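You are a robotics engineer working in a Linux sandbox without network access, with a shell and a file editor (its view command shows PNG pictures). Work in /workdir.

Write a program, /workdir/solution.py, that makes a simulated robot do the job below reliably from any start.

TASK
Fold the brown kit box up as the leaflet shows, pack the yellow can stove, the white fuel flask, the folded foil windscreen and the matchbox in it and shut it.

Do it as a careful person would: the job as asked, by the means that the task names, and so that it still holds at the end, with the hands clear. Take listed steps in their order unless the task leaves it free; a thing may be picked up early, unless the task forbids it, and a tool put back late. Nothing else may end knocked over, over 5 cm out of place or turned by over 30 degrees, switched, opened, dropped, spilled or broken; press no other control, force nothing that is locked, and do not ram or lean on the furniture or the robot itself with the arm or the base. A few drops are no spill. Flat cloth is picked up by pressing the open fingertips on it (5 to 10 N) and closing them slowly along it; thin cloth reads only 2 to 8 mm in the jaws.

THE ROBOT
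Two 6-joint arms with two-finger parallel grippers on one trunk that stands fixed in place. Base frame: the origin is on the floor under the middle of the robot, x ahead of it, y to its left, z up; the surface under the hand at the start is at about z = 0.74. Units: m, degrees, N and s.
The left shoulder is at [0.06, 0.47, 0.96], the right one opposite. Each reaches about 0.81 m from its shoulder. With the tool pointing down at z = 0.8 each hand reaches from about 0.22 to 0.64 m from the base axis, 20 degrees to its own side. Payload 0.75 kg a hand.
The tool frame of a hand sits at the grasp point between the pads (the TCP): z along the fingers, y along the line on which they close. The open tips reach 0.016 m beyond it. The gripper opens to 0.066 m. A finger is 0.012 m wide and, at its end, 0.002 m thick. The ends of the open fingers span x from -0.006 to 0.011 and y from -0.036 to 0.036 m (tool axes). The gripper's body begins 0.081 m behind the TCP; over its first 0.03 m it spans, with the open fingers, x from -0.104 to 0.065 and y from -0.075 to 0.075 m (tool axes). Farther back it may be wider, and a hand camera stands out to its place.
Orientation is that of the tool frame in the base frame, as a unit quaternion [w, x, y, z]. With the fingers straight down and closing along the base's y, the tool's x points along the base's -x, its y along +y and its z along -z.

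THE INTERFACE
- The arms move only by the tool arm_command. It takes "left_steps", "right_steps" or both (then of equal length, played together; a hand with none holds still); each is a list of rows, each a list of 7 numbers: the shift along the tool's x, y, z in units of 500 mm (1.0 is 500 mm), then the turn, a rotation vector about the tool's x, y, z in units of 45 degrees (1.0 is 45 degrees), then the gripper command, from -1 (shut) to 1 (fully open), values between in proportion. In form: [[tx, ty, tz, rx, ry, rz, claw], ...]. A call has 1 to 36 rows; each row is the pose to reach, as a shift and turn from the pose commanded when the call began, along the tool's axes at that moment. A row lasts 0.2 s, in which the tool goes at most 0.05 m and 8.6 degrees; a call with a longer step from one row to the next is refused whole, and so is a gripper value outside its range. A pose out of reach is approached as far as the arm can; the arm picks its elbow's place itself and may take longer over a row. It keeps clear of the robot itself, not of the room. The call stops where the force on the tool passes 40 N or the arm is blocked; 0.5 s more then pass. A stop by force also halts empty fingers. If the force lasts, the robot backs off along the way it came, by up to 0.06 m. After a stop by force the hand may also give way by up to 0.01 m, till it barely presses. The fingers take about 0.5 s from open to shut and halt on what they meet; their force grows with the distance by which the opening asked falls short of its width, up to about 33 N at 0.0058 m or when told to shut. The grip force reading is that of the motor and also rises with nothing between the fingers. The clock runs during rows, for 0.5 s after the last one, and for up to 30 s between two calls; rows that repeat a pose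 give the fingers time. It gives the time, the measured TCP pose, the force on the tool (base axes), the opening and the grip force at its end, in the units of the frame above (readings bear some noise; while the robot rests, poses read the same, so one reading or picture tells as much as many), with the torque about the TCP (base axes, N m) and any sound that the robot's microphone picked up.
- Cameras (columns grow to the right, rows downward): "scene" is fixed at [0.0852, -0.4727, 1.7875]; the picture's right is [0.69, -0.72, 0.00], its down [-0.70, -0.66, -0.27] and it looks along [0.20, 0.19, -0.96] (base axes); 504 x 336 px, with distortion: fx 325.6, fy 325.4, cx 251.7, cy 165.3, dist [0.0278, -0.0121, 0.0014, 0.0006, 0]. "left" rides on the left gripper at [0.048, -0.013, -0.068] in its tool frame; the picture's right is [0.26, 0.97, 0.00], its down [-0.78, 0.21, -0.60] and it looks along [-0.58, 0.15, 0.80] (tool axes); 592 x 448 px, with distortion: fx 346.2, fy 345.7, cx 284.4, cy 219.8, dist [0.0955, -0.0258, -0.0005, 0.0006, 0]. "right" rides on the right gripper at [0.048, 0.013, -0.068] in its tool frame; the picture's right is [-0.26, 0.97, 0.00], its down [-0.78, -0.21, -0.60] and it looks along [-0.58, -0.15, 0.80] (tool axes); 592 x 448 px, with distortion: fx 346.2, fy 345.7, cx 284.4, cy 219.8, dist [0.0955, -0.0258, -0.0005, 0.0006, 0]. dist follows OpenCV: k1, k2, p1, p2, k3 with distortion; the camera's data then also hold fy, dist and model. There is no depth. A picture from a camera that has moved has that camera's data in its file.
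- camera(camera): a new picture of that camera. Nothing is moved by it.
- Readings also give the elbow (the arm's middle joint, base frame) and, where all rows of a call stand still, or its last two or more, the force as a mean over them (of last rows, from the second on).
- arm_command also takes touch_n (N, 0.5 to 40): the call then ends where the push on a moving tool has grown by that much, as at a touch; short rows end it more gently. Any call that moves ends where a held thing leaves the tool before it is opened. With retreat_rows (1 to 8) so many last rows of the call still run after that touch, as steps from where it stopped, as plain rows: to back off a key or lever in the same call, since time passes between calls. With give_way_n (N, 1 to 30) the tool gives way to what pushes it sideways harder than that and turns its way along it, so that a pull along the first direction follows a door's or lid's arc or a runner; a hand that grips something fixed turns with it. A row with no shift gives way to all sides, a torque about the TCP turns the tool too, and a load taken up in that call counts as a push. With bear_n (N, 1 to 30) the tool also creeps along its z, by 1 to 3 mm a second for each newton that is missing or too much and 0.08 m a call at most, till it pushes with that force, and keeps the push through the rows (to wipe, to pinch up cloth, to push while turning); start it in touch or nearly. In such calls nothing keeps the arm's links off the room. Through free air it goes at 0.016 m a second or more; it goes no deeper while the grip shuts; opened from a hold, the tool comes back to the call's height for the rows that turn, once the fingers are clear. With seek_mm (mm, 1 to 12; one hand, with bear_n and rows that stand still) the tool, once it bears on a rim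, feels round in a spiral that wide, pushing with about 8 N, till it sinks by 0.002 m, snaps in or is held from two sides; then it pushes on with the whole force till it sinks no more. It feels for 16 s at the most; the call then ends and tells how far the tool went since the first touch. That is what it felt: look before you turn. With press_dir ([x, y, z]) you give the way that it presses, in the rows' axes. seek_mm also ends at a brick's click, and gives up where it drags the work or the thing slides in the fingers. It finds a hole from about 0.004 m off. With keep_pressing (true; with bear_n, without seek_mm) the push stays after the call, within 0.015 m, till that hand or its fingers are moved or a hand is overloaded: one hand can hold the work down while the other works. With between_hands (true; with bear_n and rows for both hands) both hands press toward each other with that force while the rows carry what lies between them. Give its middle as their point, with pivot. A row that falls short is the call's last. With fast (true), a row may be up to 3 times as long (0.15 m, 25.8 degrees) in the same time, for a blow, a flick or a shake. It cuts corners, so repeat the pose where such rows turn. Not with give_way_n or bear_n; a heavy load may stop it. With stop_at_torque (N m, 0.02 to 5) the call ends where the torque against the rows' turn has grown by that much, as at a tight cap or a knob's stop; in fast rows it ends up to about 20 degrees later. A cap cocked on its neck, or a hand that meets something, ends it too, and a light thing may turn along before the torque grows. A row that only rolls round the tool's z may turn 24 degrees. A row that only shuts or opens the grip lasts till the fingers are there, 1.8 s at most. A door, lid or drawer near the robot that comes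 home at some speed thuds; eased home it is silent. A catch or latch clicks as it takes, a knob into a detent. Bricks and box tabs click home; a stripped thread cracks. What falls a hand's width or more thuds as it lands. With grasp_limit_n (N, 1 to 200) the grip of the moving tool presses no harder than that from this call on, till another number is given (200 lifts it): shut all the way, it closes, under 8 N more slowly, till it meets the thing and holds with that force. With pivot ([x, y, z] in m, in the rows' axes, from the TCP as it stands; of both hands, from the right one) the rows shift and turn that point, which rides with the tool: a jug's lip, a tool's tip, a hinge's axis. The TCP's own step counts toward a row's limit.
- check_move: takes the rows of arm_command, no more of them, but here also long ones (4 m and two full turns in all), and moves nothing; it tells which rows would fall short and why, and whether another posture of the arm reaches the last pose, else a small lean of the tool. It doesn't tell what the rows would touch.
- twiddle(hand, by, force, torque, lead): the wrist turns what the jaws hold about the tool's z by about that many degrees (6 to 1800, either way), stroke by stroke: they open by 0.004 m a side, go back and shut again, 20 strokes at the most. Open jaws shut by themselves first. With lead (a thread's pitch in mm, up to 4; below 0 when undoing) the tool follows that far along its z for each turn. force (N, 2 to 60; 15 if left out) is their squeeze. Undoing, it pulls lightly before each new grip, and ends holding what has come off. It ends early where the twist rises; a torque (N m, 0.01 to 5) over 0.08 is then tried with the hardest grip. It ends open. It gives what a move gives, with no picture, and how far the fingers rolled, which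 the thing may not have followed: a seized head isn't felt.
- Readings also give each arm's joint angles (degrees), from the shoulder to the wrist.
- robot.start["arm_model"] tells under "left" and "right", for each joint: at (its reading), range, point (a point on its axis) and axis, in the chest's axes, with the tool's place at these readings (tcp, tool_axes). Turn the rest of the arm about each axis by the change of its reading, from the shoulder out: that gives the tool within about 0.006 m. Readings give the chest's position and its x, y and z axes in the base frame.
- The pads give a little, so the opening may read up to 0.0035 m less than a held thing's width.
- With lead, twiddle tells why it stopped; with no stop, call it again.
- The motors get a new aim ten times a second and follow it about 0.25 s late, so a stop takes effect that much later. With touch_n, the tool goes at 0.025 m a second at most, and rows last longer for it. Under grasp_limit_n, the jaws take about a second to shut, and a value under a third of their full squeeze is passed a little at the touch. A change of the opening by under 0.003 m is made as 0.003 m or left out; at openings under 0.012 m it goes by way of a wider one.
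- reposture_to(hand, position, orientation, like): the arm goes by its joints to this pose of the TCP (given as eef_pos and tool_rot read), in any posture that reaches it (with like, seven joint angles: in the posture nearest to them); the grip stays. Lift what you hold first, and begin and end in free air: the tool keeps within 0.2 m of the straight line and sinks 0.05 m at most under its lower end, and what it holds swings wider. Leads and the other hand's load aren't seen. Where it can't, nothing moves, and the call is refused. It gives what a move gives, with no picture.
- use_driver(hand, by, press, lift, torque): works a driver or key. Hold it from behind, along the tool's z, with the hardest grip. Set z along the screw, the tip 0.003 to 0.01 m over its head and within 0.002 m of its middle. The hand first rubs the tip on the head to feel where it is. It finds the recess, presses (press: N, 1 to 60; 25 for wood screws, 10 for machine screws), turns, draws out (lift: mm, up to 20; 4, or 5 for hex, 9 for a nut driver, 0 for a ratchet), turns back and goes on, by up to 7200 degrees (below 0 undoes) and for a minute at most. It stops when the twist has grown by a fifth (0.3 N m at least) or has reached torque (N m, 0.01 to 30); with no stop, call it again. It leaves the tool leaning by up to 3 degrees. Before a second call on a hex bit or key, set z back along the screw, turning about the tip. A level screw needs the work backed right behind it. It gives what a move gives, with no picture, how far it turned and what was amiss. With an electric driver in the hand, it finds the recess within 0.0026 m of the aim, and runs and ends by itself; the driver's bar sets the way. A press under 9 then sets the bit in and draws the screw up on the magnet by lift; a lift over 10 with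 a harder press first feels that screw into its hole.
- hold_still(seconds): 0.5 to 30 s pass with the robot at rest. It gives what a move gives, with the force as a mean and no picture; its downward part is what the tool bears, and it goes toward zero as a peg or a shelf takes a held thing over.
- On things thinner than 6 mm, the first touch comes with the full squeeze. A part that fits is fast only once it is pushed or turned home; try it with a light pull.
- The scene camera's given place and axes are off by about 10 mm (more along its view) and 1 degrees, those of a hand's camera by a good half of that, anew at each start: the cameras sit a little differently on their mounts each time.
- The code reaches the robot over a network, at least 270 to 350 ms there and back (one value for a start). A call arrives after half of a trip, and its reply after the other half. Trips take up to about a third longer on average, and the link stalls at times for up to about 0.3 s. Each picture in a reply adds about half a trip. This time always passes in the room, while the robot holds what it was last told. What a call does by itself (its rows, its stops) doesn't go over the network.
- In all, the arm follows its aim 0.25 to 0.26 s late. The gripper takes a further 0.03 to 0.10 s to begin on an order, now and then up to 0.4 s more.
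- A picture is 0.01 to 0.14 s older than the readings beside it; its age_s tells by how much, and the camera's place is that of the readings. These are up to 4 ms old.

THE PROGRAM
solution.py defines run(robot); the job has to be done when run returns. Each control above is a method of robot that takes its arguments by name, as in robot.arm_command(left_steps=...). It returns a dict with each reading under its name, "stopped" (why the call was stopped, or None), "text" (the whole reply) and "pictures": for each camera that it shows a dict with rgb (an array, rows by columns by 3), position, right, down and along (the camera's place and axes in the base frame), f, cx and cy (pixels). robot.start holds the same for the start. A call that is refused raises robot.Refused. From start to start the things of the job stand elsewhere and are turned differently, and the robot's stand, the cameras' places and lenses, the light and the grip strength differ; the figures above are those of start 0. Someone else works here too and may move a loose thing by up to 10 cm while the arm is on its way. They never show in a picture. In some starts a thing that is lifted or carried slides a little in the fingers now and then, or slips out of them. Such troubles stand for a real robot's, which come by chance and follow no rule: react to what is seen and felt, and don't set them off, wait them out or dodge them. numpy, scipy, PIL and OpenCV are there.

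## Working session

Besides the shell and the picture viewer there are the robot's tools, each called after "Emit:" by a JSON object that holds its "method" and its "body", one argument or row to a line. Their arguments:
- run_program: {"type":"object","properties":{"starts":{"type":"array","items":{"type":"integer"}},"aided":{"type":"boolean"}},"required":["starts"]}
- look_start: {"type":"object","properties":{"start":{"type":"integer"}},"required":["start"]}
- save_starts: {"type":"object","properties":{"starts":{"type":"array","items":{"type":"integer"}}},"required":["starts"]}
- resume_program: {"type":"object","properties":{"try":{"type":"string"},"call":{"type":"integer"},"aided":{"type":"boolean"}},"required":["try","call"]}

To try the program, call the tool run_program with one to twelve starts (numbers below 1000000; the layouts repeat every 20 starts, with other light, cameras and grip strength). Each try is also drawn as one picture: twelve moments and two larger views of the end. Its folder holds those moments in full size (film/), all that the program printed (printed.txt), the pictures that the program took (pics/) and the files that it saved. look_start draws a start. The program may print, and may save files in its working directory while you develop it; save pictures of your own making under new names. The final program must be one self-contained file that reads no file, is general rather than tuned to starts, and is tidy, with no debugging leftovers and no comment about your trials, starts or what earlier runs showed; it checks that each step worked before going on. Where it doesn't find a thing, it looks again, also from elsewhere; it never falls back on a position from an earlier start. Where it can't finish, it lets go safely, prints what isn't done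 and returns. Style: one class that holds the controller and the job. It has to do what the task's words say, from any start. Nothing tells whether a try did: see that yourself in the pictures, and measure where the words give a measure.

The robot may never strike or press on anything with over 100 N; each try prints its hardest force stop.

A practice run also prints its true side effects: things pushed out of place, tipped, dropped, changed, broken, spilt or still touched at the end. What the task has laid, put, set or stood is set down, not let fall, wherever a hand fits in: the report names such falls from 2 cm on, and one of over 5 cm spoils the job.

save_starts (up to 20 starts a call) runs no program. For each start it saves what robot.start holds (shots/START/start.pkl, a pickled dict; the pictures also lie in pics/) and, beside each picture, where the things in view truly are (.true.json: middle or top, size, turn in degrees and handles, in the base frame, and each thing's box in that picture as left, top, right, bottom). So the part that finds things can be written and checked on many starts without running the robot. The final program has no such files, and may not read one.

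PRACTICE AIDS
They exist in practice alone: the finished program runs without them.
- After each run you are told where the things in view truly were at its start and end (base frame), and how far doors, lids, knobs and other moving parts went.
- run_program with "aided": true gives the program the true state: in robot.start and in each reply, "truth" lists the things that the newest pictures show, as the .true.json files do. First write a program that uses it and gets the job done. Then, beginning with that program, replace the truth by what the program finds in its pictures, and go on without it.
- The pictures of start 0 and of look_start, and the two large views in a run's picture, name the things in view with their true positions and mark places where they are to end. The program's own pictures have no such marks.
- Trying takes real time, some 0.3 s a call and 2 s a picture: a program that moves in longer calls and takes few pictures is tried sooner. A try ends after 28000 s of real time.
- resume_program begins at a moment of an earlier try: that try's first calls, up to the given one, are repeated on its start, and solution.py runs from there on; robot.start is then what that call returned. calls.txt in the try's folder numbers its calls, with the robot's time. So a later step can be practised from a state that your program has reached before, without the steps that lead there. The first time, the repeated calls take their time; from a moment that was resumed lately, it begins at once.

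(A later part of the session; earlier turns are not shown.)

```bash
cd /workdir && cat src/p4_fold.py src/p5_front.py src/d_log.py x_hg.py e25.py e24.py
```

```text
    # ------------------------------------------------------------------ folding
    def at(self, x, y, z):
        """A point of the box, z above the table."""
        return self.origin + self.axes @ [x, y, z]

    def best_turn(self, poses):
        """Of the two ways to turn the hand about its fingers, the one that suits the joints through poses."""
        options = []
        for flip in (np.eye(3), rot(Z, 180)):
            q, margin = None, np.inf
            for p, r in poses:
                q = inverse('right', p, r @ flip, q)
                margin = min(margin, joint_margin(q))
            roll = inverse('right', poses[0][0], poses[0][1] @ flip)[5] - self.target['right'][5]
            options.append((min(margin, 25) - abs(roll) / 50, flip))
        return max(options, key=lambda option: option[0])[1]

    def go_over(self, p, axes, opening, height=.12):
        """Bring the right hand over a place, clear of the box on its way."""
        now, r = self.aim('right')
        if now[2] < TABLE + height - .005:
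            self.move('right', ([*now[:2], TABLE + height], r), step=.03)
        self.swing('right', [*p[:2], max(p[2], TABLE + height)], axes, opening)
        if 'right' in self.adrift:
            self.reposture('right', self.target['right'])

    def bear(self, force):
        """With the tips down, push till about that force is felt."""
        for _ in range(3):
            miss = force - self.reply['right_contact_force'][2]
            if abs(miss) < 3:
                break
            push = np.clip(.7 * miss - self.push['right'][2], 6, force + 8)
            self.move('right', (None, None, None, -Z * push), rest=1)

    def press(self, p, axes, force):
        """Set the tips down and bear on them; returns how much higher than aimed they came to rest."""
        self.move('right', (p + Z * .004, axes))
        self.move('right', (p, axes, None, -Z * 4), step=.003, rest=1)
        rise = self.pose('right')[0][2] - p[2]
        self.move('right', (p + Z * rise, axes, None, -Z * force * .6), rest=1)
        self.bear(force)
        return self.pose('right')[0][2] - p[2]

    def slide_blank(self, tolerance=.018, place=WORK_PLACE):
        """Drag the box to the place, by its floor and its lid in turn."""
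        spots = np.array([[0, .0, CARD + TIP], [0, -.25, CARD + TIP]])
        for _ in range(6):
            self.locate()
            shifts = [place + spot - self.at(*spot) for spot in spots]
            if max(map(np.linalg.norm, shifts)) < tolerance:
                return
            i = int(np.argmax(np.linalg.norm(shifts, axis=1) + [.005, 0]))
            p, shift = self.at(*spots[i]), shifts[i]
            turn = np.degrees(np.arcsin(np.clip(-shift @ self.axes[:, 0] / (spots[i] - spots[1 - i])[1], -.6, .6)))
            axes = DOWN @ self.best_turn([(p, DOWN)])
            self.go_over(p, axes, 0)
            goal = p + shift + Z * self.press(p, axes, 12)
            self.move('right', (goal, rot(Z, turn) @ axes), step=.012, turn=3, rest=1)
            for _ in range(2):
                miss = (goal - self.pose('right')[0]) * [1, 1, 0]
                if np.linalg.norm(miss) > .003:
                    self.move('right', (self.aim('right')[0] + miss,), step=.006, rest=1)
            self.say('slid')
            self.move('right', (self.pose('right')[0], None, None, np.zeros(3)), (goal + Z * .1,))

    def tip_pose(self, point, tilt, off):
        """The tool across the crease in work, leaning inward by tilt, with the spot that lies
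        so far outward of the middle between its tips at the point."""
        lean = rot(np.cross(self.outward, Z), tilt)
        return point + lean @ (Z * TIP - self.outward * off), lean @ tool_frame(-Z, self.outward) @ self.turn

    def tip_now(self, off):
        p, axes = self.pose('right')
        return p + axes[:, 2] * TIP + axes[:, 1] * np.sign(axes[:, 1] @ self.outward) * off

    def catch_flat(self, edge, wide):
        """Bring the outer tip against the edge of a flat panel and the inner one down on the card;
        returns the tilt at which both bear."""
        about, tilt = np.cross(self.outward, Z), -6
        spot = edge + self.outward * .006
        self.move('right', (*self.tip_pose(spot + Z * .01, tilt, wide / 2), wide))
        self.move('right', (*self.tip_pose(spot, tilt, wide / 2), None, -Z * 3), step=.003, rest=1)
        spot = edge - self.outward * .005 + Z * (self.tip_now(wide / 2) - edge)[2]
        for lift in (.0005, .0015, .0025):
            self.move('right', (*self.tip_pose(spot + Z * lift, tilt, wide / 2), None, np.zeros(3)), step=.004, rest=1)
            if (self.tip_now(wide / 2) - spot) @ self.outward < .003:
                break
        self.tips('pushed')
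        spot[:2] = self.tip_now(wide / 2)[:2]
        self.move('right', (*self.tip_pose(spot, tilt, wide / 2), None, -Z * 14), rest=1)
        self.tips('pressed')
        first = self.reply['right_wrist_torque'] @ about
        while tilt < 1 and first - self.reply['right_wrist_torque'] @ about < .45:
            tilt += .5
            self.move('right', self.tip_pose(spot, tilt, wide / 2), rest=1)
        self.bear(PIN)
        self.tips(f'level {tilt}')
        self.pin = spot - rot(about, tilt) @ self.outward * wide
        return tilt

    def catch_raised(self, edge, wide):
        """Bring the outer finger against the edge of a raised panel and the inner tip down on the card."""
        spot = edge + Z * (CARD + .003)
        self.move('right', (*self.tip_pose(spot + self.outward * .007, 0, wide / 2), wide))
        self.move('right', self.tip_pose(spot - self.outward * .002, 0, wide / 2), step=.004)
        self.pin = edge + Z * CARD - self.outward * (wide + .002)
        self.pin[2] += self.press(*self.tip_pose(self.pin, 0, -wide / 2), PIN)
        self.tips('pressed')
        return 0

    def unpin(self, height):
        self.move('right', (*self.tip_pose(self.pin + Z * .005, 0, -OPEN / 2), OPEN, np.zeros(3)),
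                  *[self.tip_pose(self.pin + Z * up + self.outward * .004, 0, -OPEN / 2) for up in (.01, height)])

    def stroke(self, hinge, length, angle, goal, flat):
        """Pin the card inside the crease, catch the panel's edge and swing it up toward the goal angle."""
        def span(degrees, tilt):
            """The opening at which the outer finger meets the panel."""
            a, t = np.radians([degrees, tilt])
            if degrees - tilt < 90:
                return inside * np.cos(t) + length * np.cos(a - t) + CARD / 2 * np.sin(a - t)
            return (inside * np.sin(a) + CARD * (.5 - .5 * np.cos(a))) / np.sin(a - t)

        inside = 0
        reach = max(span(min(angle, 90), 0), .004)
        inside = .006 if flat else min(OPEN - .002 - reach, .82 * length)
        wide, edge = reach + inside, hinge + self.outward * reach
        self.turn = np.eye(3)
        self.turn = self.best_turn([self.tip_pose(edge, t, 0) for t in range(0, MAX_TILT + 1, 6)])
        self.go_over(*self.tip_pose(edge + self.outward * .007, 0, wide / 2), wide)
        tilt = self.catch_flat(edge, wide) if flat else self.catch_raised(edge, wide)
        for _ in range(3):
            self.move('right', (*self.tip_pose(self.pin, tilt, .0005 - wide / 2), wide - .006), grasp_limit_n=GRIP, rest=3)
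            if self.reply['right_finger_force'] > 3 or inside < .007 or angle > 40:
                break
            inside, wide = inside - .005, wide - .005
        if angle < 40:
            inside += np.clip(self.reply['right_width'] + .001 - wide, -.005, 0)
        wide = reach + inside
        self.tips('closed')
        way = [(0, t, wide) for t in np.arange(tilt + .5, .5, .5)] if flat else []
        steepest = min(MAX_TILT, np.degrees(np.arcsin(min(.55 * length / inside, 1))))
        goal = min(goal, 90 + steepest + np.degrees(np.arcsin(min((inside * np.cos(np.radians(steepest)) - CARD) / length, 1))))
        up_the_finger = length * np.sin(np.radians(angle))
        for degrees in np.linspace(angle, goal, int((goal - angle) / 5) + 2)[1:]:
            x, z = inside + length * np.cos(np.radians(degrees)), length * np.sin(np.radians(degrees))
            rolling = np.degrees(np.arctan2(z, x) - np.arcsin(min(up_the_finger / np.hypot(x, z), 1)))
            if rolling > steepest and degrees - steepest < 45:
                break
            tilt = min(max(tilt, rolling if degrees - tilt < 52 else 0, degrees - 65), steepest)
            way.append((degrees, tilt, span(degrees, tilt)))
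        push = -self.push['right'][2]
        for part in np.array_split(way, (len(way) + 3) // 4):
            rows = []
            for angle, tilt, wide in part:
                firm = np.interp(angle - tilt, [40, 60], [1, 0])
                pin = self.pin + self.outward * DRAG * tilt * firm + Z * .0025 * np.sin(np.radians(max(tilt, 0)))
                rows.append((*self.tip_pose(pin, tilt, .0005 - wide / 2), wide - .004 - .004 * firm, -Z * push * (.7 + .3 * firm)))
            self.move('right', *rows, turn=2 if flat else 4, rest=1, grasp_limit_n=GRIP if angle < 110 else 20)
            self.say(f' to {angle:.0f} tilt {tilt:.0f} w {wide*1e3:.0f}')
            if flat and self.reply['right_finger_force'] < 1.5:
                return self.move('right', (self.pose('right')[0] + Z * .06, None, None, np.zeros(3)))
            push = np.clip(push + .6 * (PIN * (.7 + .3 * firm) - self.reply['right_contact_force'][2]), 8, 36)
        self.wait(8)
        wide = self.reply['right_width']
        self.move('right', *[(*self.tip_pose(self.pin, tilt * (1 - s), -w / 2), w, -Z * 6)
                             for s, w in zip(np.linspace(0, 1, 12), np.linspace(wide, OPEN, 12))][1:], turn=4)
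        self.unpin(.1)
        self.say(' released')

    def fold_up(self, name, crease, outward, length, rest, goal, lead=0):
        """Fold the panel of that length up from the crease, stroke by stroke, till it rests at that angle."""
        for _ in range(10):
            self.slide_blank(.03)
            angle = self.angle(name)
            if angle > rest:
                return
            self.outward = self.axes @ outward
            self.stroke(self.at(*crease, 0), length, max(angle, 0) + lead, goal, angle < 7 and not lead)
        raise Trouble(f'the {name} does not stay up')

    def fold_ear(self, side, end):
        self.locate()
        lean = rot(Y, side * (90 - self.angle('SL' if side > 0 else 'SR')))
        hinge = self.at(side * .0965, end * .0935, CARD / 2)

        def pose(degrees, height=.027):
            r = self.axes @ lean @ rot(Z, side * end * degrees)
            return hinge + r @ [0, end * .035, height + TIP], r @ tool_frame(-Z, X) @ turn

        turn = np.eye(3)
        turn = self.best_turn([pose(a) for a in range(0, 145, 16)])
        self.go_over(*pose(0, .08), .04)
        self.move('right', pose(0, .08), pose(0))
        self.move('right', (None, None, 0), grasp_limit_n=20, rest=2)
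        self.move('right', *[pose(a) for a in np.linspace(0, 143, 19)], turn=8, rest=1)
        self.say(' ear folded')
        self.wait(8)
        self.move('right', *[pose(a) for a in np.linspace(143, 88, 8)], turn=8)
        self.move('right', (None, None, .03), rest=1)
        self.move('right', pose(88, .08))
        self.say(' ear released')

    # ------------------------------------------------------------------ the rolled front wall
    def stand_front(self):
        """Pin the floor and push the front wall upright; returns the middle of its top's outer edge."""
        self.outward = self.axes[:, 1]
        start, inside = self.angle('F'), .038
        reach = .0595 * np.cos(np.radians(start)) + CARD / 2 * np.sin(np.radians(start))
        inside = min(OPEN - .001 - reach, inside)
        edge = self.at(.045, .0965 + reach, 0)
        self.turn = np.eye(3)
        self.turn = self.best_turn([self.tip_pose(edge, t, 0) for t in range(0, 36, 6)])
        self.go_over(*self.tip_pose(edge + self.outward * .007, 0, (reach + inside) / 2), reach + inside)
        self.catch_raised(edge, reach + inside)

        def row(tilt):
            a, t = np.radians([np.interp(tilt, [0, 30], [start, 90]), tilt])
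            wide = min(inside * np.cos(t) + .0595 * np.cos(a - t) + CARD / 2 * (1 - np.sin(t)), OPEN)
            return *self.tip_pose(self.pin + Z * .0025 * np.sin(t), tilt, .0005 - wide / 2), wide - .004, -Z * 18

        self.move('right', *[row(t) for t in range(0, 31, 2)], turn=3, rest=2, grasp_limit_n=8)
        tip, along = self.tip_now(self.reply['right_width'] / 2), self.pose('right')[1][:, 2]
        y = ((tip + along * (TABLE + .061 - tip[2]) / along[2]) - self.origin) @ self.outward
        self.pic('scene', 'right'); self.say(f'stood {y*1e3:.1f}')
        self.origin = self.origin + self.outward * (y - .098)

    def thumb_pose(self, up):
        """The left hand's shut fingers laid slantwise across the top of the front wall."""
        point = self.at(-.062, .0945, .0595 + up)
        home = unit((SHOULDER['left'] - point) * [1, 1, 0])
        r = tool_frame(-rot(np.cross(Z, home), 52) @ Z, np.cross(home, Z))
        r = r @ rot(Z, 180) if r[2, 0] > 0 else r
        return point - r @ [.0096, 0, TIP - .011], r

    def roll_front(self):
        """The left hand bears on the upright front wall while the right one folds the inner wall down;
        returns whether both tabs clicked."""
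        clicks, wide = self.clicks, .04
        self.swing('left', *self.thumb_pose(.09), 0)
        self.stand_front()
        self.move('left', self.thumb_pose(.03))
        self.settle('left')
        self.move('left', self.thumb_pose(0), step=.006, rest=1)
        self.pic('scene', 'left'); self.say('thumb on', 'left')
        self.move('left', (None, None, None, -Z * 15), rest=1)
        self.pic('scene', 'left'); self.say('thumb 15', 'left')
        p, r = self.pose('right')
        self.move('right', (p - r[:, 2] * .004, r, OPEN, np.zeros(3)), (p - r[:, 2] * .01 + self.outward * .005,),
                  (p - r[:, 2] * .09 + self.outward * .005,), step=.012)
        self.pic('scene', 'right'); self.say('unpinned')

        def fork(height, wide):
            return *self.tip_pose(self.at(.045, .0985 + (wide - .009) / 8, height), 0, wide / 2), wide

        self.move('right', fork(.075, wide))
        self.settle('right')
        self.move('right', fork(.026, wide), step=.008, rest=1)
        self.pic('scene', 'right'); self.say('forked')
        self.move('right', *[fork(.026, w) for w in np.linspace(wide, .009, 10)], (None, None, 0), rest=3, grasp_limit_n=12)
        self.pic('scene', 'right'); self.say('squeezed')
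        for force in (21, 26, 30, 34, 38):
            stopped = self.move('left', (None, None, None, -Z * force), rest=2)
            self.pic('right'); self.say(f'thumb {force}', 'left')
            if stopped or self.clicks - clicks >= 2:
                break
        self.wait(8)
        self.say('held', 'left')
        self.move('right', (None, None, .03), rest=2)
        self.move('right', (self.aim('right')[0] + Z * .09,))
        self.move('left', (None, None, None, np.zeros(3)), self.thumb_pose(.09))
        self.park('left')
        self.pic('scene', 'right'); self.say('latched?')
        return self.clicks - clicks >= 2
import pickle
SHORT={'front wall':'F','wall top':'T','inner wall':'I','right side':'SR','left side':'SL','right front ear':'eRF','left front ear':'eLF','right back ear':'eRB','left back ear':'eLB','back wall':'B','lid':'L','left lid wing':'wL','right lid wing':'wR','lid flap':'fl'}
class Spy:
    def __init__(s,robot):
        s.r=robot; s.start=robot.start; s.Refused=robot.Refused; s.log=[dict(robot.start,call='start',n=0)]; s.th={}; s.shown={}; s.out=open('out.txt','w'); s.note(robot.start); s.owner=None
    def note(s,o):
        s.last=o
        for t in o.get('truth') or []: s.th[t['name']]=t
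    def __getattr__(s,name):
        f=getattr(s.r,name)
        def g(**k):
            o=f(**k); s.note(o); s.log.append(dict(o,call=name,n=len(s.log),args={a:b for a,b in k.items() if not a.endswith('steps')},snap=s.owner.snap() if s.owner else None)); return o
        return g
    def angles(s):
        return ' '.join(f"{SHORT[t['name'][14:]]}={t['now']:.0f}" for t in sorted(s.last.get('truth') or [],key=lambda t:list(SHORT).index(t['name'][14:]) if t['name'][14:] in SHORT else 0) if 'now' in t and t['name'][14:] in SHORT and abs(t['now'])>1.4 and (abs(t['now']-s.shown.get(t['name'],0))>1.2 and not s.shown.update({t['name']:t['now']})))
    def wall(s):
        T={t['name'][14:]:t for t in s.last.get('truth') or [] if t['name'].startswith('brown')}
        if 'front wall' in T or 'wall top' not in T or '' not in T: return ''
        b=T['']; t=T['wall top']; d=rot(Z,180-b['yaw'])@(np.array(t['centre'])-b['centre'])
        return 'F~%.0f z%.0f'%(np.degrees(np.arctan2(d[2]-(b['centre'][2]-.7415),d[1]-.0965)),(b['centre'][2]-.7415)*2e3)
class Dev(KitBoxPacker):
    def snap(s): return dict(target=dict(s.target),command=dict(s.command),offset=dict(s.offset))
    def tbox(s):
        t=s.robot.th['brown kit box']; return np.array([*t['centre'][:2],.74]),rot(Z,t['yaw']-180)
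    def say(s,tag='',h='right'):
        o=s.reply; t=s.robot.th.get('brown kit box',dict(centre=[0]*3,yaw=0,tilt=0)); e=(s.pose(h)[0]-s.aim(h)[0])*1e3
        ex=[f'{k}:{v}' for k,v in o.items() if k not in s.robot.start and 'allow a turn' not in k and 'mean' not in k and 'so far' not in k]
        f=lambda v,n=0:'['+' '.join(f'{a:.{n}f}' for a in v)+']'
        print(f"#{len(s.robot.log)-1} {tag} e{f(e)} F{f(o[h+'_contact_force'])} w{o[h+'_width']*1e3:.1f}/{o[h+'_finger_force']:.0f} b{f(np.array(t['centre'][:2])*1e3)}{(t['yaw'])%360-180:.0f}",s.robot.angles(),s.robot.wall(),s.depth(),(o['stopped'] or '')[:12],*ex,file=s.robot.out,flush=True)
    def depth(s):
        T={t['name'][14:]:t for t in s.robot.last.get('truth') or [] if t['name'].startswith('brown')}
        if not getattr(s,'rolling',0) or 'inner wall' not in T: return ''
        t=T['inner wall']; a=np.array(t['pivot']); e=a+.05*unit(np.array(t['centre'])-a); p,r=s.pose('right'); n=np.sign(r[:,1]@s.outward)
        f=lambda x:'%.0f,%.0f'%((x-p)@r[:,1]*n*1e3,(TIP-(x-p)@r[:,2])*1e3)
        return f'E{f(e)} A{f(a)} t{np.degrees(np.arcsin(r[:,2]@s.outward)):.0f}'
    def tips(s,tag):
        p,r=s.pose('right'); w=s.reply['right_width']; n=s.outward; o,B=s.tbox(); i,u=s.tip_now(-w/2)-o,s.tip_now(w/2)-o
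        print(f"  {tag} t{np.degrees(np.arcsin(r[:,2]@n)):.1f} q{s.reply['right_wrist_torque']@np.cross(n,Z):.1f} F{s.reply['right_contact_force'][2]:.0f} i{i@n*1e3:.1f},{i[2]*1e3:.1f} o{u@n*1e3:.1f},{u[2]*1e3:.1f} g{s.reply['right_finger_force']:.0f}",'STOP' if s.reply['stopped'] else '',end=';',file=s.robot.out)
    def locate(s):
        s.pic('scene','right'); s.origin,s.axes=s.tbox()
    def angle(s,name):
        return sum(s.robot.th.get('brown kit box '+k,{'now':0})['now'] for k,v in SHORT.items() if v in name.split('+'))
    NAMES={'stove':'yellow can stove','flask':'white fuel flask','windscreen':'folded foil windscreen','matchbox':'matchbox'}
    def survey(s):
        s.locate(); s.goods={k:(np.array(s.robot.th[v]['centre']),s.robot.th[v]['yaw']) for k,v in s.NAMES.items()}
    def spot(s,hand,name):
        s.pic(hand); t=s.robot.th[s.NAMES[name]]; old=s.goods[name][1]; s.goods[name]=np.array(t['centre']),old+(t['yaw']-old+90)%180-90; return True
    def free_spots(s,name):
        b=s.robot.th['kit goods board']; r=np.hypot(*GOODS[name][0][:2])/2+.008; out=[]
        for x in np.arange(.30,.44,.02):
            for y in np.arange(-.18,.1,.02):
                p=np.array([x,y,TABLE]); d=np.abs((p-b['centre'])@rot(Z,b['yaw']))[:2]-[.085,.135]
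                if min(s.gap(o,p) for o in GOODS if o!=name)<r: continue
                if d.max()<-r: out.append(p+Z*.009)
                elif np.linalg.norm(np.maximum(d,0))>r+.005: out.append(p)
        return sorted(out,key=lambda p:max(np.linalg.norm(p-SHOULDER[h]) for h in HANDS))[:6]
    def pic(s,*cams):
        for c in cams: s.robot.camera(camera=c)
def run(robot):
    spy=Spy(robot); c=Dev(spy); spy.owner=c
    try: job(c)
    except Trouble as e: print('TROUBLE',e)
    finally: pickle.dump(spy.log,open('log.pkl','wb'))
class Hg:
    """hinge helper: H point, n outward, a axis"""
    def __init__(s,c,H,n,flip=1):
        o,B=c.tbox(); s.H=o+B@np.array(H); s.n=B@np.array(n,float); s.a=np.cross(s.n,Z); s.R0=tool_frame(-Z,flip*s.n)
    def tip(s,d,z,phi,off):   # the point 'off' outward of the tool axis at the tips goes to (d,z) from the hinge
        Q=rot(s.a,phi); R=Q@s.R0
        return s.H+s.n*d+Z*z-Q@(s.n*off-Z*TIP),R
    def pol(s,th,r,phi,off): return s.tip(r*np.cos(np.radians(th)),r*np.sin(np.radians(th)),phi,off)
    def face(s,th,r): return s.pol(th,r,th-90,0)
def arc(f,a,b): return [f(t) for t in np.linspace(a,b,int(abs(b-a)/5)+2)]
OFF={17:([1.66,.04,-.31,-3.89,.5,1.74],[-.28,1.23,-1.24,1.26,1.06,.57]),6:([-.93,-.26,-.09,1.64,1.38,-1.55],[.07,.25,.12,-.29,-1.56,.28]),12:([-.63,-.25,-.04,1.13,.16,-1.5],[-.73,.72,-.21,1.32,-1.22,-1.5])}
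def known(c,n): c.offset['right'],c.offset['left']=map(np.array,OFF[n])
def auto(c):
    import itertools
    p=np.array(c.robot.start['right_eef_pos']); n=min(POS,key=lambda k:np.linalg.norm(p-POS[k])); known(c,n)
POS={6: [0.3341, -0.1132, 1.0238], 12: [0.4149, -0.2472, 1.0274], 17: [0.3967, -0.2802, 1.0192]}
def job(c):
    known(c,N); c.tips=lambda t:None
    for h in HANDS: c.reposture(h,c.read_joints(h))
    c.slide_blank(.012,np.array([.395,-.288,TABLE]))
    c.roll_front()
def job(c):
    auto(c); h='right'; c.tips=lambda t:None
    c.reposture('left',inverse('left',PARK['left'],DOWN))
    c.reposture(h,inverse(h,np.array([.36,-.40,.95]),DOWN)); c.locate()
    c.slide_blank()
    c.fold_up('SL',(.0965,.02),X,.0525,85,160)
    c.fold_up('SR',(-.0965,.02),-X,.0525,85,160)
    c.slide_blank(); c.say('EARS')
    for side,end in((1,1),(1,-1),(-1,-1),(-1,1)): c.fold_ear(side,end)
    c.say('FRONT'); c.fold_front(); c.say('LID')
    c.fold_up('fl',(0,-.332),-Y,.0455,88,170)
    c.fold_up('wL',(.092,-.255),X,.0425,90,170)
    c.fold_up('wR',(-.092,-.255),-X,.0425,90,170)
    c.pic('scene','left'); c.pack(); c.say('PACKED')
    c.shift_box(np.array([.37,-.272,TABLE])); c.park('right'); c.hold_box(); c.raise_back(); c.shut_lid(); c.press_front(); c.park('right')
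    c.wait(20); c.pic('scene','right'); c.robot.shown={}; c.say('end')
```

```bash
cd /workdir && cat old/p5_front_v2.py src/p7_lid.py && cat runs/089*/out.txt
```

```text
    # ------------------------------------------------------------------ the rolled front wall
    def overfold_front(self, goal=120):
        """Push the front wall past upright, against the ears, so that it comes to rest steeper."""
        self.locate()
        self.outward = self.axes[:, 1]
        start = self.angle('F')
        reach = .0595 * np.cos(np.radians(start)) + CARD / 2 * np.sin(np.radians(start))
        inside = min(OPEN - .0005 - reach, .045)
        edge = self.at(0, .0965 + reach, 0)
        self.turn = np.eye(3)
        self.turn = self.best_turn([self.tip_pose(edge, t, 0) for t in range(0, 56, 6)])
        self.go_over(*self.tip_pose(edge + self.outward * .007, 0, (reach + inside) / 2), reach + inside)
        self.catch_raised(edge, reach + inside)

        def row(tilt, squeeze):
            a, t = np.radians([np.interp(tilt, [0, 50], [start, goal]), tilt])
            wide = min(inside * np.cos(t) + .0595 * np.cos(a - t) + CARD / 2 * (1 - np.sin(t)), OPEN)
            return *self.tip_pose(self.pin + Z * .0025 * np.sin(t), tilt, .0005 - wide / 2), wide - squeeze, -Z * 18

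        self.move('right', *[row(t, .004) for t in range(0, 51, 2)], turn=3, rest=1, grasp_limit_n=20)
        self.say('overfolded')
        self.wait(10)
        self.move('right', *[row(t, 0) for t in range(50, -1, -2)], turn=4)
        self.unpin(.12)
        self.say('released')

    def square_side(self, side):
        """Set a side wall upright again."""
        self.locate()
        start, hinge = self.angle('SL' if side > 0 else 'SR'), self.at(side * .0965, -.01, CARD / 2)

        def pose(degrees, height=.03):
            r = self.axes @ rot(Y, side * (90 - degrees))
            return hinge + r @ [0, 0, height + TIP], r @ tool_frame(-Z, X) @ turn

        turn = np.eye(3)
        turn = self.best_turn([pose(start), pose(98)])
        self.go_over(*pose(start, .08), .04)
        self.move('right', pose(start, .08), pose(start))
        self.move('right', (None, None, 0), grasp_limit_n=15, rest=2)
        self.move('right', *[pose(a) for a in np.linspace(start, 97, 5)], pose(97), pose(90))
        self.move('right', (None, None, .03), rest=1)
        self.move('right', pose(90, .1))
        self.say('squared')

    def apex(self, front, top):
        """The crease between the wall top and the inner wall, in the box's y and z."""
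        f, t = np.radians([front, front + top])
        return np.array([.0965 + .053 * np.cos(f) + .0065 * np.cos(t), CARD / 2 + .053 * np.sin(f) + .0065 * np.sin(t)])

    def roll_over(self):
        """One finger behind the front wall, the other on the inner wall: squeeze the two together over the ears."""
        self.locate()
        self.outward = self.axes[:, 1]
        start, slope = self.angle('F'), self.angle('F+T+I')

        def pose(front, slope, up=0):
            s, c = np.sin(np.radians(slope)), np.cos(np.radians(slope))
            y, z = self.apex(front, np.interp(slope, [200, 270], [0, 90])) + .043 * np.array([c, s]) + CARD / 2 * np.array([s, -c])
            wide = max(.0995 + .0595 * np.cos(np.radians(front)) - y, 0)
            return *self.tip_pose(self.at(0, y, z + up), 0, -wide / 2), wide

        self.turn = np.eye(3)
        self.turn = self.best_turn([pose(start, slope)[:2]])
        self.go_over(*pose(start, slope, .02), height=.15)
        self.move('right', pose(start, slope, .02))
        self.settle('right')
        slopes = np.r_[np.linspace(slope, 185, 4), np.linspace(188, 270, 28)]
        for part in np.array_split(slopes, 8):
            self.move('right', *[pose(np.interp(s, [187, 196, 208, 227, 240], [start, 75, 82, 88, 90]), s) for s in part],
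                      step=.005, rest=1, grasp_limit_n=200)
            self.say(f'roll {part[-1]:.0f}')
        self.move('right', (None, None, 0), rest=3)
        self.say('squeezed')
        self.wait(12)
        self.move('right', (None, None, .04), rest=2)
        self.move('right', (self.aim('right')[0] + Z * .1,))
        self.say('rolled')

    def latch_front(self):
        """Bear on the wall top with one finger while the other sweeps the inner wall home;
        returns whether both tabs clicked."""
        self.locate()
        wide, start, top = .044, self.angle('F'), self.angle('T')

        def pose(front, top, twist, lean, tilt, up):
            y, z = self.apex(front, top)
            r = self.axes @ rot(Z, -twist) @ rot(Y, lean) @ rot(X, tilt)
            return self.at(-.02, y + CARD, z + CARD / 2 + up) + r @ [wide / 2, .0025, TIP], r @ tool_frame(-Z, -X)

        self.go_over(*pose(start, top, 30, -2, 0, .03), wide, height=.14)
        self.move('right', pose(start, top, 30, -2, 0, .012))
        self.settle('right')
        up = self.press(*pose(start, top, 30, -2, 0, 0), 10)
        self.say(f'on {up*1e3:.0f}')
        clicks = self.clicks
        for *angles, force in (((start + 90) / 2, top, 30, -2, 0, 14), (91, top, 30, 0, 0, 16), (90, 45, 30, 30, 12, 10),
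                               (90, 55, 20, 30, 12, 10), (90, 58, 15, 30, 12, 10), (90, 60, 11, 30, 12, 12),
                               (90, 62, 8, 30, 12, 14), (90, 75, 8, 30, 12, 22), (90, 90, 8, 30, 12, 27),
                               (90, 90, 8, 30, 12, 32)):
            stopped = self.move('right', (*pose(*angles, up), None, -Z * force), step=.003, turn=3, rest=2)
            self.say(f'{angles} {force}')
            if stopped or self.clicks - clicks >= 2:
                break
        self.move('right', (None, None, None, np.zeros(3)), pose(90, 90, 50, 10, 0, .006), pose(90, 90, 50, 0, 0, .012),
                  pose(90, 90, 50, 0, 0, .1))
        self.say('latched?')
        return self.clicks - clicks >= 2

    def fold_front(self):
        self.fold_up('T+I', (0, .156), Y, .05, 90, 178)
        self.fold_up('F', (0, .0965), Y, .0595, 42, 102, lead=2)
        for _ in range(4):
            self.slide_blank()
            if self.angle('F') < 63:
                self.overfold_front()
            for side in (1, -1):
                self.locate()
                if self.angle('SL' if side > 0 else 'SR') < 86:
                    self.square_side(side)
            self.slide_blank()
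            if self.angle('T') < 25:
                self.roll_over()
            if self.latch_front():
                return
        raise Trouble('the tabs of the front wall are not in their slots')

    # ------------------------------------------------------------------ the lid
    def on_lid(self, back, lid, along=.1825, out=0):
        """A point so far along the lid and off its outer face, with the back wall and the lid at these angles."""
        b, f = np.radians([back, back + lid])
        return self.at(0, -.0965 - .053 * np.cos(b) - along * np.cos(f) - out * np.sin(f),
                       CARD / 2 + .053 * np.sin(b) + along * np.sin(f) - out * np.cos(f))

    def shift_box(self, goal):
        """Slide the box by its front wall."""
        self.locate()
        spot, r = np.array([0, .0933, .034 + TIP]), tool_frame(-Z, Y)
        r = r @ self.best_turn([(self.at(*spot), self.axes @ r), (goal + spot, r)])
        self.go_over(self.at(*spot), self.axes @ r, .034)
        self.move('right', (self.at(*spot), self.axes @ r))
        self.move('right', (None, None, 0), grasp_limit_n=12, rest=3)
        self.move('right', (goal + spot, r, None, -Z * 3), step=.012, rest=1)
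        self.move('right', (None, None, .034, np.zeros(3)), rest=2)
        self.move('right', (goal + spot + Z * .08,))
        self.say('shifted')

    def hold_pose(self, back=0):
        """The left hand round the near side wall, leaning toward its own shoulder."""
        r = self.axes @ rot(X, -47)
        return self.at(-.0965, .05, .038) + r[:, 2] * (TIP + back), r @ tool_frame(-Z, X)

    def hold_box(self):
        self.locate()
        p, r = self.hold_pose(.07)
        self.swing('left', p + Z * .04, r, .05)
        self.move('left', (p, r))
        self.settle('left')
        self.move('left', self.hold_pose(), step=.01, rest=1)
        self.move('left', (None, None, 0), grasp_limit_n=200, rest=3)
        self.move('left', (None, None, None, -Z * 10), rest=1)
        self.say('holding', 'left')

    def let_box_go(self):
        self.move('left', (None, None, .03, np.zeros(3)), rest=2)
        self.move('left', (self.aim('left')[0] + Z * .02,), (self.hold_pose(.05)[0] + Z * .04,), step=.008)
        self.park('left')

    def raise_back(self):
        """Lift the lid by its flap till the back wall stands, and let it sink to where it stays."""
        self.locate()
        flap = self.angle('fl')

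        def pose(total, height=.024):
            back = np.interp(total, [0, 40, 112], [0, 26, 80])
            r = self.axes @ rot(X, -min(total + flap - 90, 48))
            return self.on_lid(back, total - back) + r[:, 2] * (height + TIP), r @ tool_frame(-Z, Y) @ turn

        turn = np.eye(3)
        turn = self.best_turn([pose(a) for a in range(0, 113, 16)])
        self.go_over(*pose(0, .07), .04)
        self.move('right', pose(0, .07), pose(0))
        self.move('right', (None, None, 0), grasp_limit_n=12, rest=3)
        for part in np.array_split(np.arange(4, 113, 4), 3):
            self.move('right', *[pose(a) for a in part], step=.012, rest=1)
            self.pic('scene'); self.say(f'raised {part[-1]}')
        self.wait(10)
        self.move('right', *[pose(a) for a in np.arange(112, 55, -4)], step=.012)
        self.move('right', (None, None, .03), rest=2)
        self.move('right', pose(56, .08), (pose(56, .08)[0] + Z * .04,))
        self.pic('scene'); self.say('released')

    def shut_lid(self):
        """Push the lid over from behind, tuck the flap with the other finger and press it home."""
        self.locate()
        self.outward = -self.axes[:, 1]
        back, lid = self.angle('B'), self.angle('L')

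        def pose(back, lid, tilt=-42, wide=0, along=.152, out=.003):
            return *self.tip_pose(self.on_lid(back, lid, along, out), tilt, wide / 2), wide

        self.turn = np.eye(3)
        self.turn = self.best_turn([pose(*a)[:2] for a in ((back, lid), (90, 54), (90, 54, 5), (90, 81, 46))])
        p, r, _ = pose(back, lid, along=.2, out=.05)
        self.swing('right', [*p[:2], TABLE + .3], r, 0)
        self.move('right', (p, r), pose(back, lid, along=.11, out=.03))
        self.pic('scene'); self.say('behind')
        self.move('right', *[pose(back + (90 - back) * s, lid + (40 - lid) * s, along=.11 + .025 * s) for s in np.linspace(0, 1, 10)], step=.012)
        self.pic('scene'); self.say('B up')
        self.move('right', pose(90, 47, along=.144), pose(90, 54), step=.012)
        self.pic('scene'); self.say('54')
        self.move('right', *[pose(90, 54, -42, w) for w in np.linspace(0, .064, 9)],
                  *[pose(90, 54, t, .064) for t in range(-40, 7, 5)], rest=1)
        self.pic('scene', 'right'); self.say('forked')
        self.move('right', *[pose(90, 54, np.interp(w, [.031, .046], [19, 5]), w) for w in np.linspace(.064, .030, 11)],
                  rest=2, grasp_limit_n=10)
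        self.pic('scene', 'right'); self.say('tucked')
        self.let_box_go()
        self.pic('scene'); self.say('left off')
        for a in (65, 74, 78, 81):
            self.move('right', pose(90, a, a - 35, .03 if a < 70 else .026), step=.008, rest=1)
            self.pic('scene'); self.say(f'{a}')
        self.move('right', *[pose(90, 81, t, w) for t, w in zip(np.linspace(46, 0, 10), np.linspace(.034, .04, 10))], rest=1)
        self.pic('scene'); self.say('level')
        self.move('right', *[pose(90, 81, -3, w) for w in np.linspace(.04, .016, 5)], pose(90, 90, -3, .016), step=.006, rest=1)
        self.pic('scene'); self.say('down')
        self.wait(15)
        self.move('right', (None, None, None, np.zeros(3)), (self.aim('right')[0] + Z * .1,), step=.005)
        self.pic('scene', 'right'); self.say('off')

    def press_front(self):
        """Press the wall top level."""
        self.locate()
        p, r = self.at(0, .0925, .056 + TIP), self.axes @ tool_frame(-Z, Y)
        r = r @ self.best_turn([(p, r)])
        self.go_over(p, r, 0)
        self.press(p, r, 25)
        self.say('pressed')
        self.wait(8)
        self.move('right', (None, None, None, np.zeros(3)), (p + Z * .1,))
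#13 slid e[5 -6 0] F[8 -2 6] w0.0/20 b[401 -304]2 F=49 I=93 SR=80 SL=83 eRF=78 eLF=82 eRB=63 eLB=80   
#24 slid e[0 -4 0] F[7 -5 3] w0.0/20 b[394 -294]1    
#38 stood 98.4 e[-4 3 -1] F[2 5 21] w48.9/0 b[394 -295]1 F=86 eRF=89   
#45 thumb on e[1 -2 9] F[-6 13 4] w0.0/19 b[394 -295]1    
#48 thumb 15 e[-5 -1 2] F[-2 2 14] w0.0/19 b[394 -295]1 T=2 I=101   
#51 unpinned e[-2 0 -5] F[8 4 -4] w65.4/0 b[394 -295]1 I=106 SR=82 eLF=89   
#58 forked e[1 12 11] F[0 5 12] w39.3/1 b[376 -282]-11 F=90 T=28 I=128 SR=87 SL=87 B=-2   
#61 squeezed e[1 -1 4] F[-6 -4 4] w27.9/10 b[378 -285]-10 T=47 I=124 eRF=90   
#63 thumb 21 e[-10 9 -28] F[3 -6 10] w0.0/19 b[378 -283]-10 T=49   
#65 thumb 26 e[-11 11 -29] F[4 -13 14] w0.0/18 b[378 -279]-10 T=52 I=122   
#67 thumb 30 e[-11 12 -30] F[2 -7 20] w0.0/19 b[378 -277]-10 T=54   
#69 thumb 34 e[-11 14 -31] F[7 -17 25] w0.0/19 b[377 -275]-10 T=57   
#71 thumb 38 e[-12 14 -32] F[5 -10 28] w0.0/19 b[377 -274]-9 T=58 I=121   
#72 held e[-13 14 -33] F[2 -6 28] w0.0/19 b[376 -273]-9    
#78 latched? e[-1 4 1] F[1 3 -4] w30.0/0 b[382 -288]-3 F=52 T=29 I=88 eRF=86 eLF=85 eLB=50   
```

```bash
cd /workdir && cat src/p6_pack.py show.py dev.py; ls runs/089*/ runs/089*/film | head -40
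```

```text
    # ------------------------------------------------------------------ packing
    def grip_pose(self, centre, yaw, size, pitch, roll=0):
        """The tool round a good whose length lies at yaw, its tips just clear of what the good stands on."""
        axes = rot(Z, yaw) @ rot(X, roll) @ rot(Y, pitch) @ DOWN
        low = max(size[2] - .028, .004) + .005 * abs(np.sin(np.radians(pitch))) + OPEN / 2 * abs(np.sin(np.radians(roll)))
        return centre + Z * (low - size[2] / 2) - axes @ [.0025, 0, TIP] + axes[:, 2] * .004 * abs(pitch) / 45, axes

    def reach_cost(self, hand, p, axes):
        """How awkward a pose is for the arm, with room to lift; infinite out of reach."""
        qs = [inverse(hand, p + Z * z, axes) for z in (0, .09)]
        margin = min(map(joint_margin, qs))
        return np.inf if margin < 2 or min(q[4] for q in qs) < 18 else 20 / margin

    def grips(self, hand, name, pitches):
        """The ways in which the hand can take the good: (cost, yaw, pitch, roll), the best first."""
        centre, yaw = self.goods[name]
        size, ways = GOODS[name][0], []
        for turn in range(0, 360, 15 if size[0] == size[1] else 180):
            for pitch in pitches:
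                for roll in (0, -6, 6, -12, 12):
                    p, axes = self.grip_pose(centre, yaw + turn, size, pitch, roll)
                    cost = self.reach_cost(hand, p, axes) + abs(pitch) / 10 + abs(roll) / 3
                    if cost < np.inf and self.fingers_clear(name, centre, yaw + turn):
                        ways.append((cost, yaw + turn, pitch, roll))
        return sorted(ways)

    def fingers_clear(self, name, centre, yaw):
        across = rot(Z, yaw)[:, 1]
        return all(self.gap(other, centre + side * across * (OPEN / 2 + .004)) > .007
                   for other in self.goods if other != name for side in (-1, 1))

    def gap(self, name, point):
        """How far a point is from a good, seen from above."""
        centre, yaw = self.goods[name]
        local = np.abs((point - centre) @ rot(Z, yaw))[:2] - np.array(GOODS[name][0][:2]) / 2
        return np.linalg.norm(np.maximum(local, 0))

    def travel(self, hand, p, axes, opening=None):
        """Go over a place at the carrying height."""
        now, r = self.aim(hand)
        if now[2] < CARRY - .01:
            self.move(hand, ([*now[:2], CARRY], r), step=.025)
        self.swing(hand, [*p[:2], CARRY], axes, opening)
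        if hand in self.adrift:
            self.reposture(hand, self.target[hand])

    def take(self, hand, name, yaw, pitch, roll):
        """Pick the good up; returns whether it is in the hand."""
        size, force = GOODS[name]
        turn = yaw - self.goods[name][1]
        p, axes = self.grip_pose(self.goods[name][0], yaw, size, pitch, roll)
        self.travel(hand, p, axes, OPEN)
        for _ in range(2):
            self.move(hand, (p + Z * (size[2] + .025), axes))
            self.settle(hand)
            if not self.spot(hand, name):
                return False
            aimed = p
            p, axes = self.grip_pose(self.goods[name][0], yaw if size[0] == size[1] else self.goods[name][1] + turn, size, pitch, roll)
            if np.linalg.norm(p - aimed) > .03:
                return False
            if np.linalg.norm(p - aimed) < .006:
                break
        self.move(hand, (p + Z * min(size[2], .032), axes), step=.01)
        self.settle(hand)
        if self.move(hand, (p, axes), step=.008, rest=1):
            return False
        self.say('down', hand)
        self.move(hand, (None, None, 0), grasp_limit_n=force, rest=6)
        self.say('gripped', hand)
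        if abs(self.reply[hand + '_width'] - size[1] + .001) > .005:
            self.move(hand, (None, None, OPEN), rest=2)
            return False
        self.move(hand, ([*p[:2], CARRY],), step=.015)
        return self.holds(hand, name)

    def holds(self, hand, name):
        return self.reply[hand + '_width'] > GOODS[name][0][1] - .008

    def put(self, hand, name, centre, yaw, pitch):
        """Set the good down; returns whether it stayed in the hand till then."""
        size = GOODS[name][0]
        p, axes = self.grip_pose(centre, yaw, size, pitch)
        self.travel(hand, p, axes)
        self.settle(hand, .002)
        if not self.holds(hand, name):
            return False
        self.move(hand, (p + Z * .015,), step=.012)
        self.settle(hand, .002, 1)
        self.move(hand, (p - Z * .001,), step=.005, rest=1)
        self.say('set', hand)
        self.move(hand, (None, None, min(size[1] + .012, OPEN)), rest=3)
        self.move(hand, (p + Z * .03,), ([*p[:2], CARRY],), step=.015)
        self.goods[name] = centre, yaw
        return True

    def relay(self, name):
        """Bring a good that the right hand can't pack from where it is to a free spot that it reaches well."""
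        size, plans = GOODS[name][0], []
        spots = self.free_spots(name)
        for hand in HANDS:
            for cost, yaw, pitch, roll in self.grips(hand, name, range(-40, 41, 10))[:12]:
                for spot in spots:
                    centre = spot + Z * size[2] / 2
                    for new_yaw in range(0, 360, 30):
                        second = min(self.reach_cost('right', *self.grip_pose(centre, new_yaw + t, size, 0)) for t in (0, 180))
                        first = self.reach_cost(hand, *self.grip_pose(centre, new_yaw, size, pitch))
                        if first + second < np.inf and self.fingers_clear(name, centre, new_yaw):
                            plans.append((cost + first + second, hand, (yaw, pitch, roll), (centre, new_yaw, pitch)))
        if not plans:
            raise Trouble(f'the {name} is out of reach')
        _, hand, grip, place = min(plans, key=lambda plan: plan[0])
        self.park('right' if hand == 'left' else 'left')
        if self.take(hand, name, *grip):
            self.put(hand, name, *place)
        self.park(hand)

    def park(self, hand):
        p, r = self.aim(hand)
        if np.linalg.norm(p - PARK[hand]) > .02:
            if p[2] < CARRY - .01:
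                self.move(hand, ([*p[:2], CARRY], r), step=.025)
            self.swing(hand, PARK[hand], DOWN, OPEN)

    def pack_one(self, name):
        size = GOODS[name][0]
        ways = self.grips('right', name, (-10, 0, 10))
        if not ways:
            return self.relay(name)
        _, yaw, pitch, roll = ways[0]
        self.park('left')
        self.locate()
        if self.take('right', name, yaw, pitch, roll):
            centre = self.at(*BERTHS[name], CARD + size[2] / 2)
            along = np.degrees(np.arctan2(self.axes[1, 0], self.axes[0, 0]))
            yaw = min((along, along + 180), key=lambda a: self.reach_cost('right', *self.grip_pose(centre, a, size, pitch)))
            self.put('right', name, centre, yaw, pitch)

    def packed(self, name):
        return np.abs((self.goods[name][0] - self.origin) @ self.axes)[:2].max() < .08

    def pack(self):
        for _ in range(20):
            self.survey()
            left = [name for name in GOODS if not self.packed(name)]
            if not left:
                return
            self.pack_one(min(left, key=lambda name: np.linalg.norm(self.goods[name][0] - SHOULDER['right'])))
        raise Trouble('the goods are not all packed')
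import sys,glob
from dev import *
def load(run=None):
    d=sorted(glob.glob('runs/*'))[-1] if run is None else sorted(glob.glob(f'runs/{run}*'))[0]
    return pickle.load(open(d+'/log.pkl','rb'))
if __name__=='__main__':
    a=sys.argv[1:]; L=load(None if a[0]=='-' else a[0]); sc=float(a[1]); n=int(a[2]); sel=[int(i) for i in a[3:]]
    ims=[]
    for o in L[1:]:
        for c,p in (o.get('pictures') or {}).items():
            if sel and o['n'] not in sel: continue
            im=(p['rgb'][::-1,::-1] if c!='scene' else cv2.resize(p['rgb'],(592,395))).copy(); cv2.putText(im,f"{o['n']}{c[0]}",(5,30),0,1,(0,255,0),2); ims.append(im)
    save(grid(ims,n),scale=sc)
import numpy as np, cv2, pickle, json
from PIL import Image
from scipy.spatial.transform import Rotation as Rot
def Rz(a): return Rot.from_euler('z',a,degrees=True).as_matrix()
def proj(pic,P,R=None,p=None):
    if R is None: R=np.array([pic['right'],pic['down'],pic['along']]).T; p=np.array(pic['position'])
    c=(P-p)@R; x=c[...,0]/c[...,2]; y=c[...,1]/c[...,2]
    k1,k2,p1,p2,k3=pic['dist']; r2=x*x+y*y; d=1+k1*r2+k2*r2*r2
    u=pic['f']*(x*d+2*p1*x*y+p2*(r2+2*x*x))+pic['cx']; v=pic['fy']*(y*d+p1*(r2+2*y*y)+2*p2*x*y)+pic['cy']
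    bad=(c[...,2]<.01)|(r2>1.6)
    return np.stack([np.where(bad,-1e4,u),np.where(bad,-1e4,v)],-1)
def ortho(pic,c,yaw,xr=(-.2,.2),yr=(-.42,.26),res=.0005,z=.743,R=None,p=None):
    ys=np.arange(yr[1],yr[0],-res); xs=np.arange(xr[1],xr[0],-res)
    Y,X=np.meshgrid(ys,xs); P=np.stack([X,Y,0*X],-1)@Rz(yaw).T+[c[0],c[1],z]
    uv=proj(pic,P,R,p).astype(np.float32)
    return cv2.remap(pic['rgb'],uv[...,0],uv[...,1],cv2.INTER_CUBIC)
def grid(ims,n):
    h=max(i.shape[0] for i in ims); w=max(i.shape[1] for i in ims)
    out=np.zeros((h*((len(ims)+n-1)//n),w*n,3),np.uint8)
    for k,i in enumerate(ims): out[k//n*h:k//n*h+i.shape[0],k%n*w:k%n*w+i.shape[1]]=i[...,:3]
    return out
def save(im,name='v/a.png',scale=1):
    if scale!=1: im=cv2.resize(im,None,fx=scale,fy=scale,interpolation=cv2.INTER_AREA if scale<1 else cv2.INTER_CUBIC)
    Image.fromarray(im).save(name)
runs/089_start12/:
calls.txt
film
film.png
log.pkl
out.txt
pics
printed.txt
solution.py

runs/089_start12/film:
00_0s.png
01_47s.png
02_104s.png
03_175s.png
04_291s.png
05_458s.png
06_629s.png
07_822s.png
08_1014s.png
09_1103s.png
10_1141s.png
11_1194s.png
```

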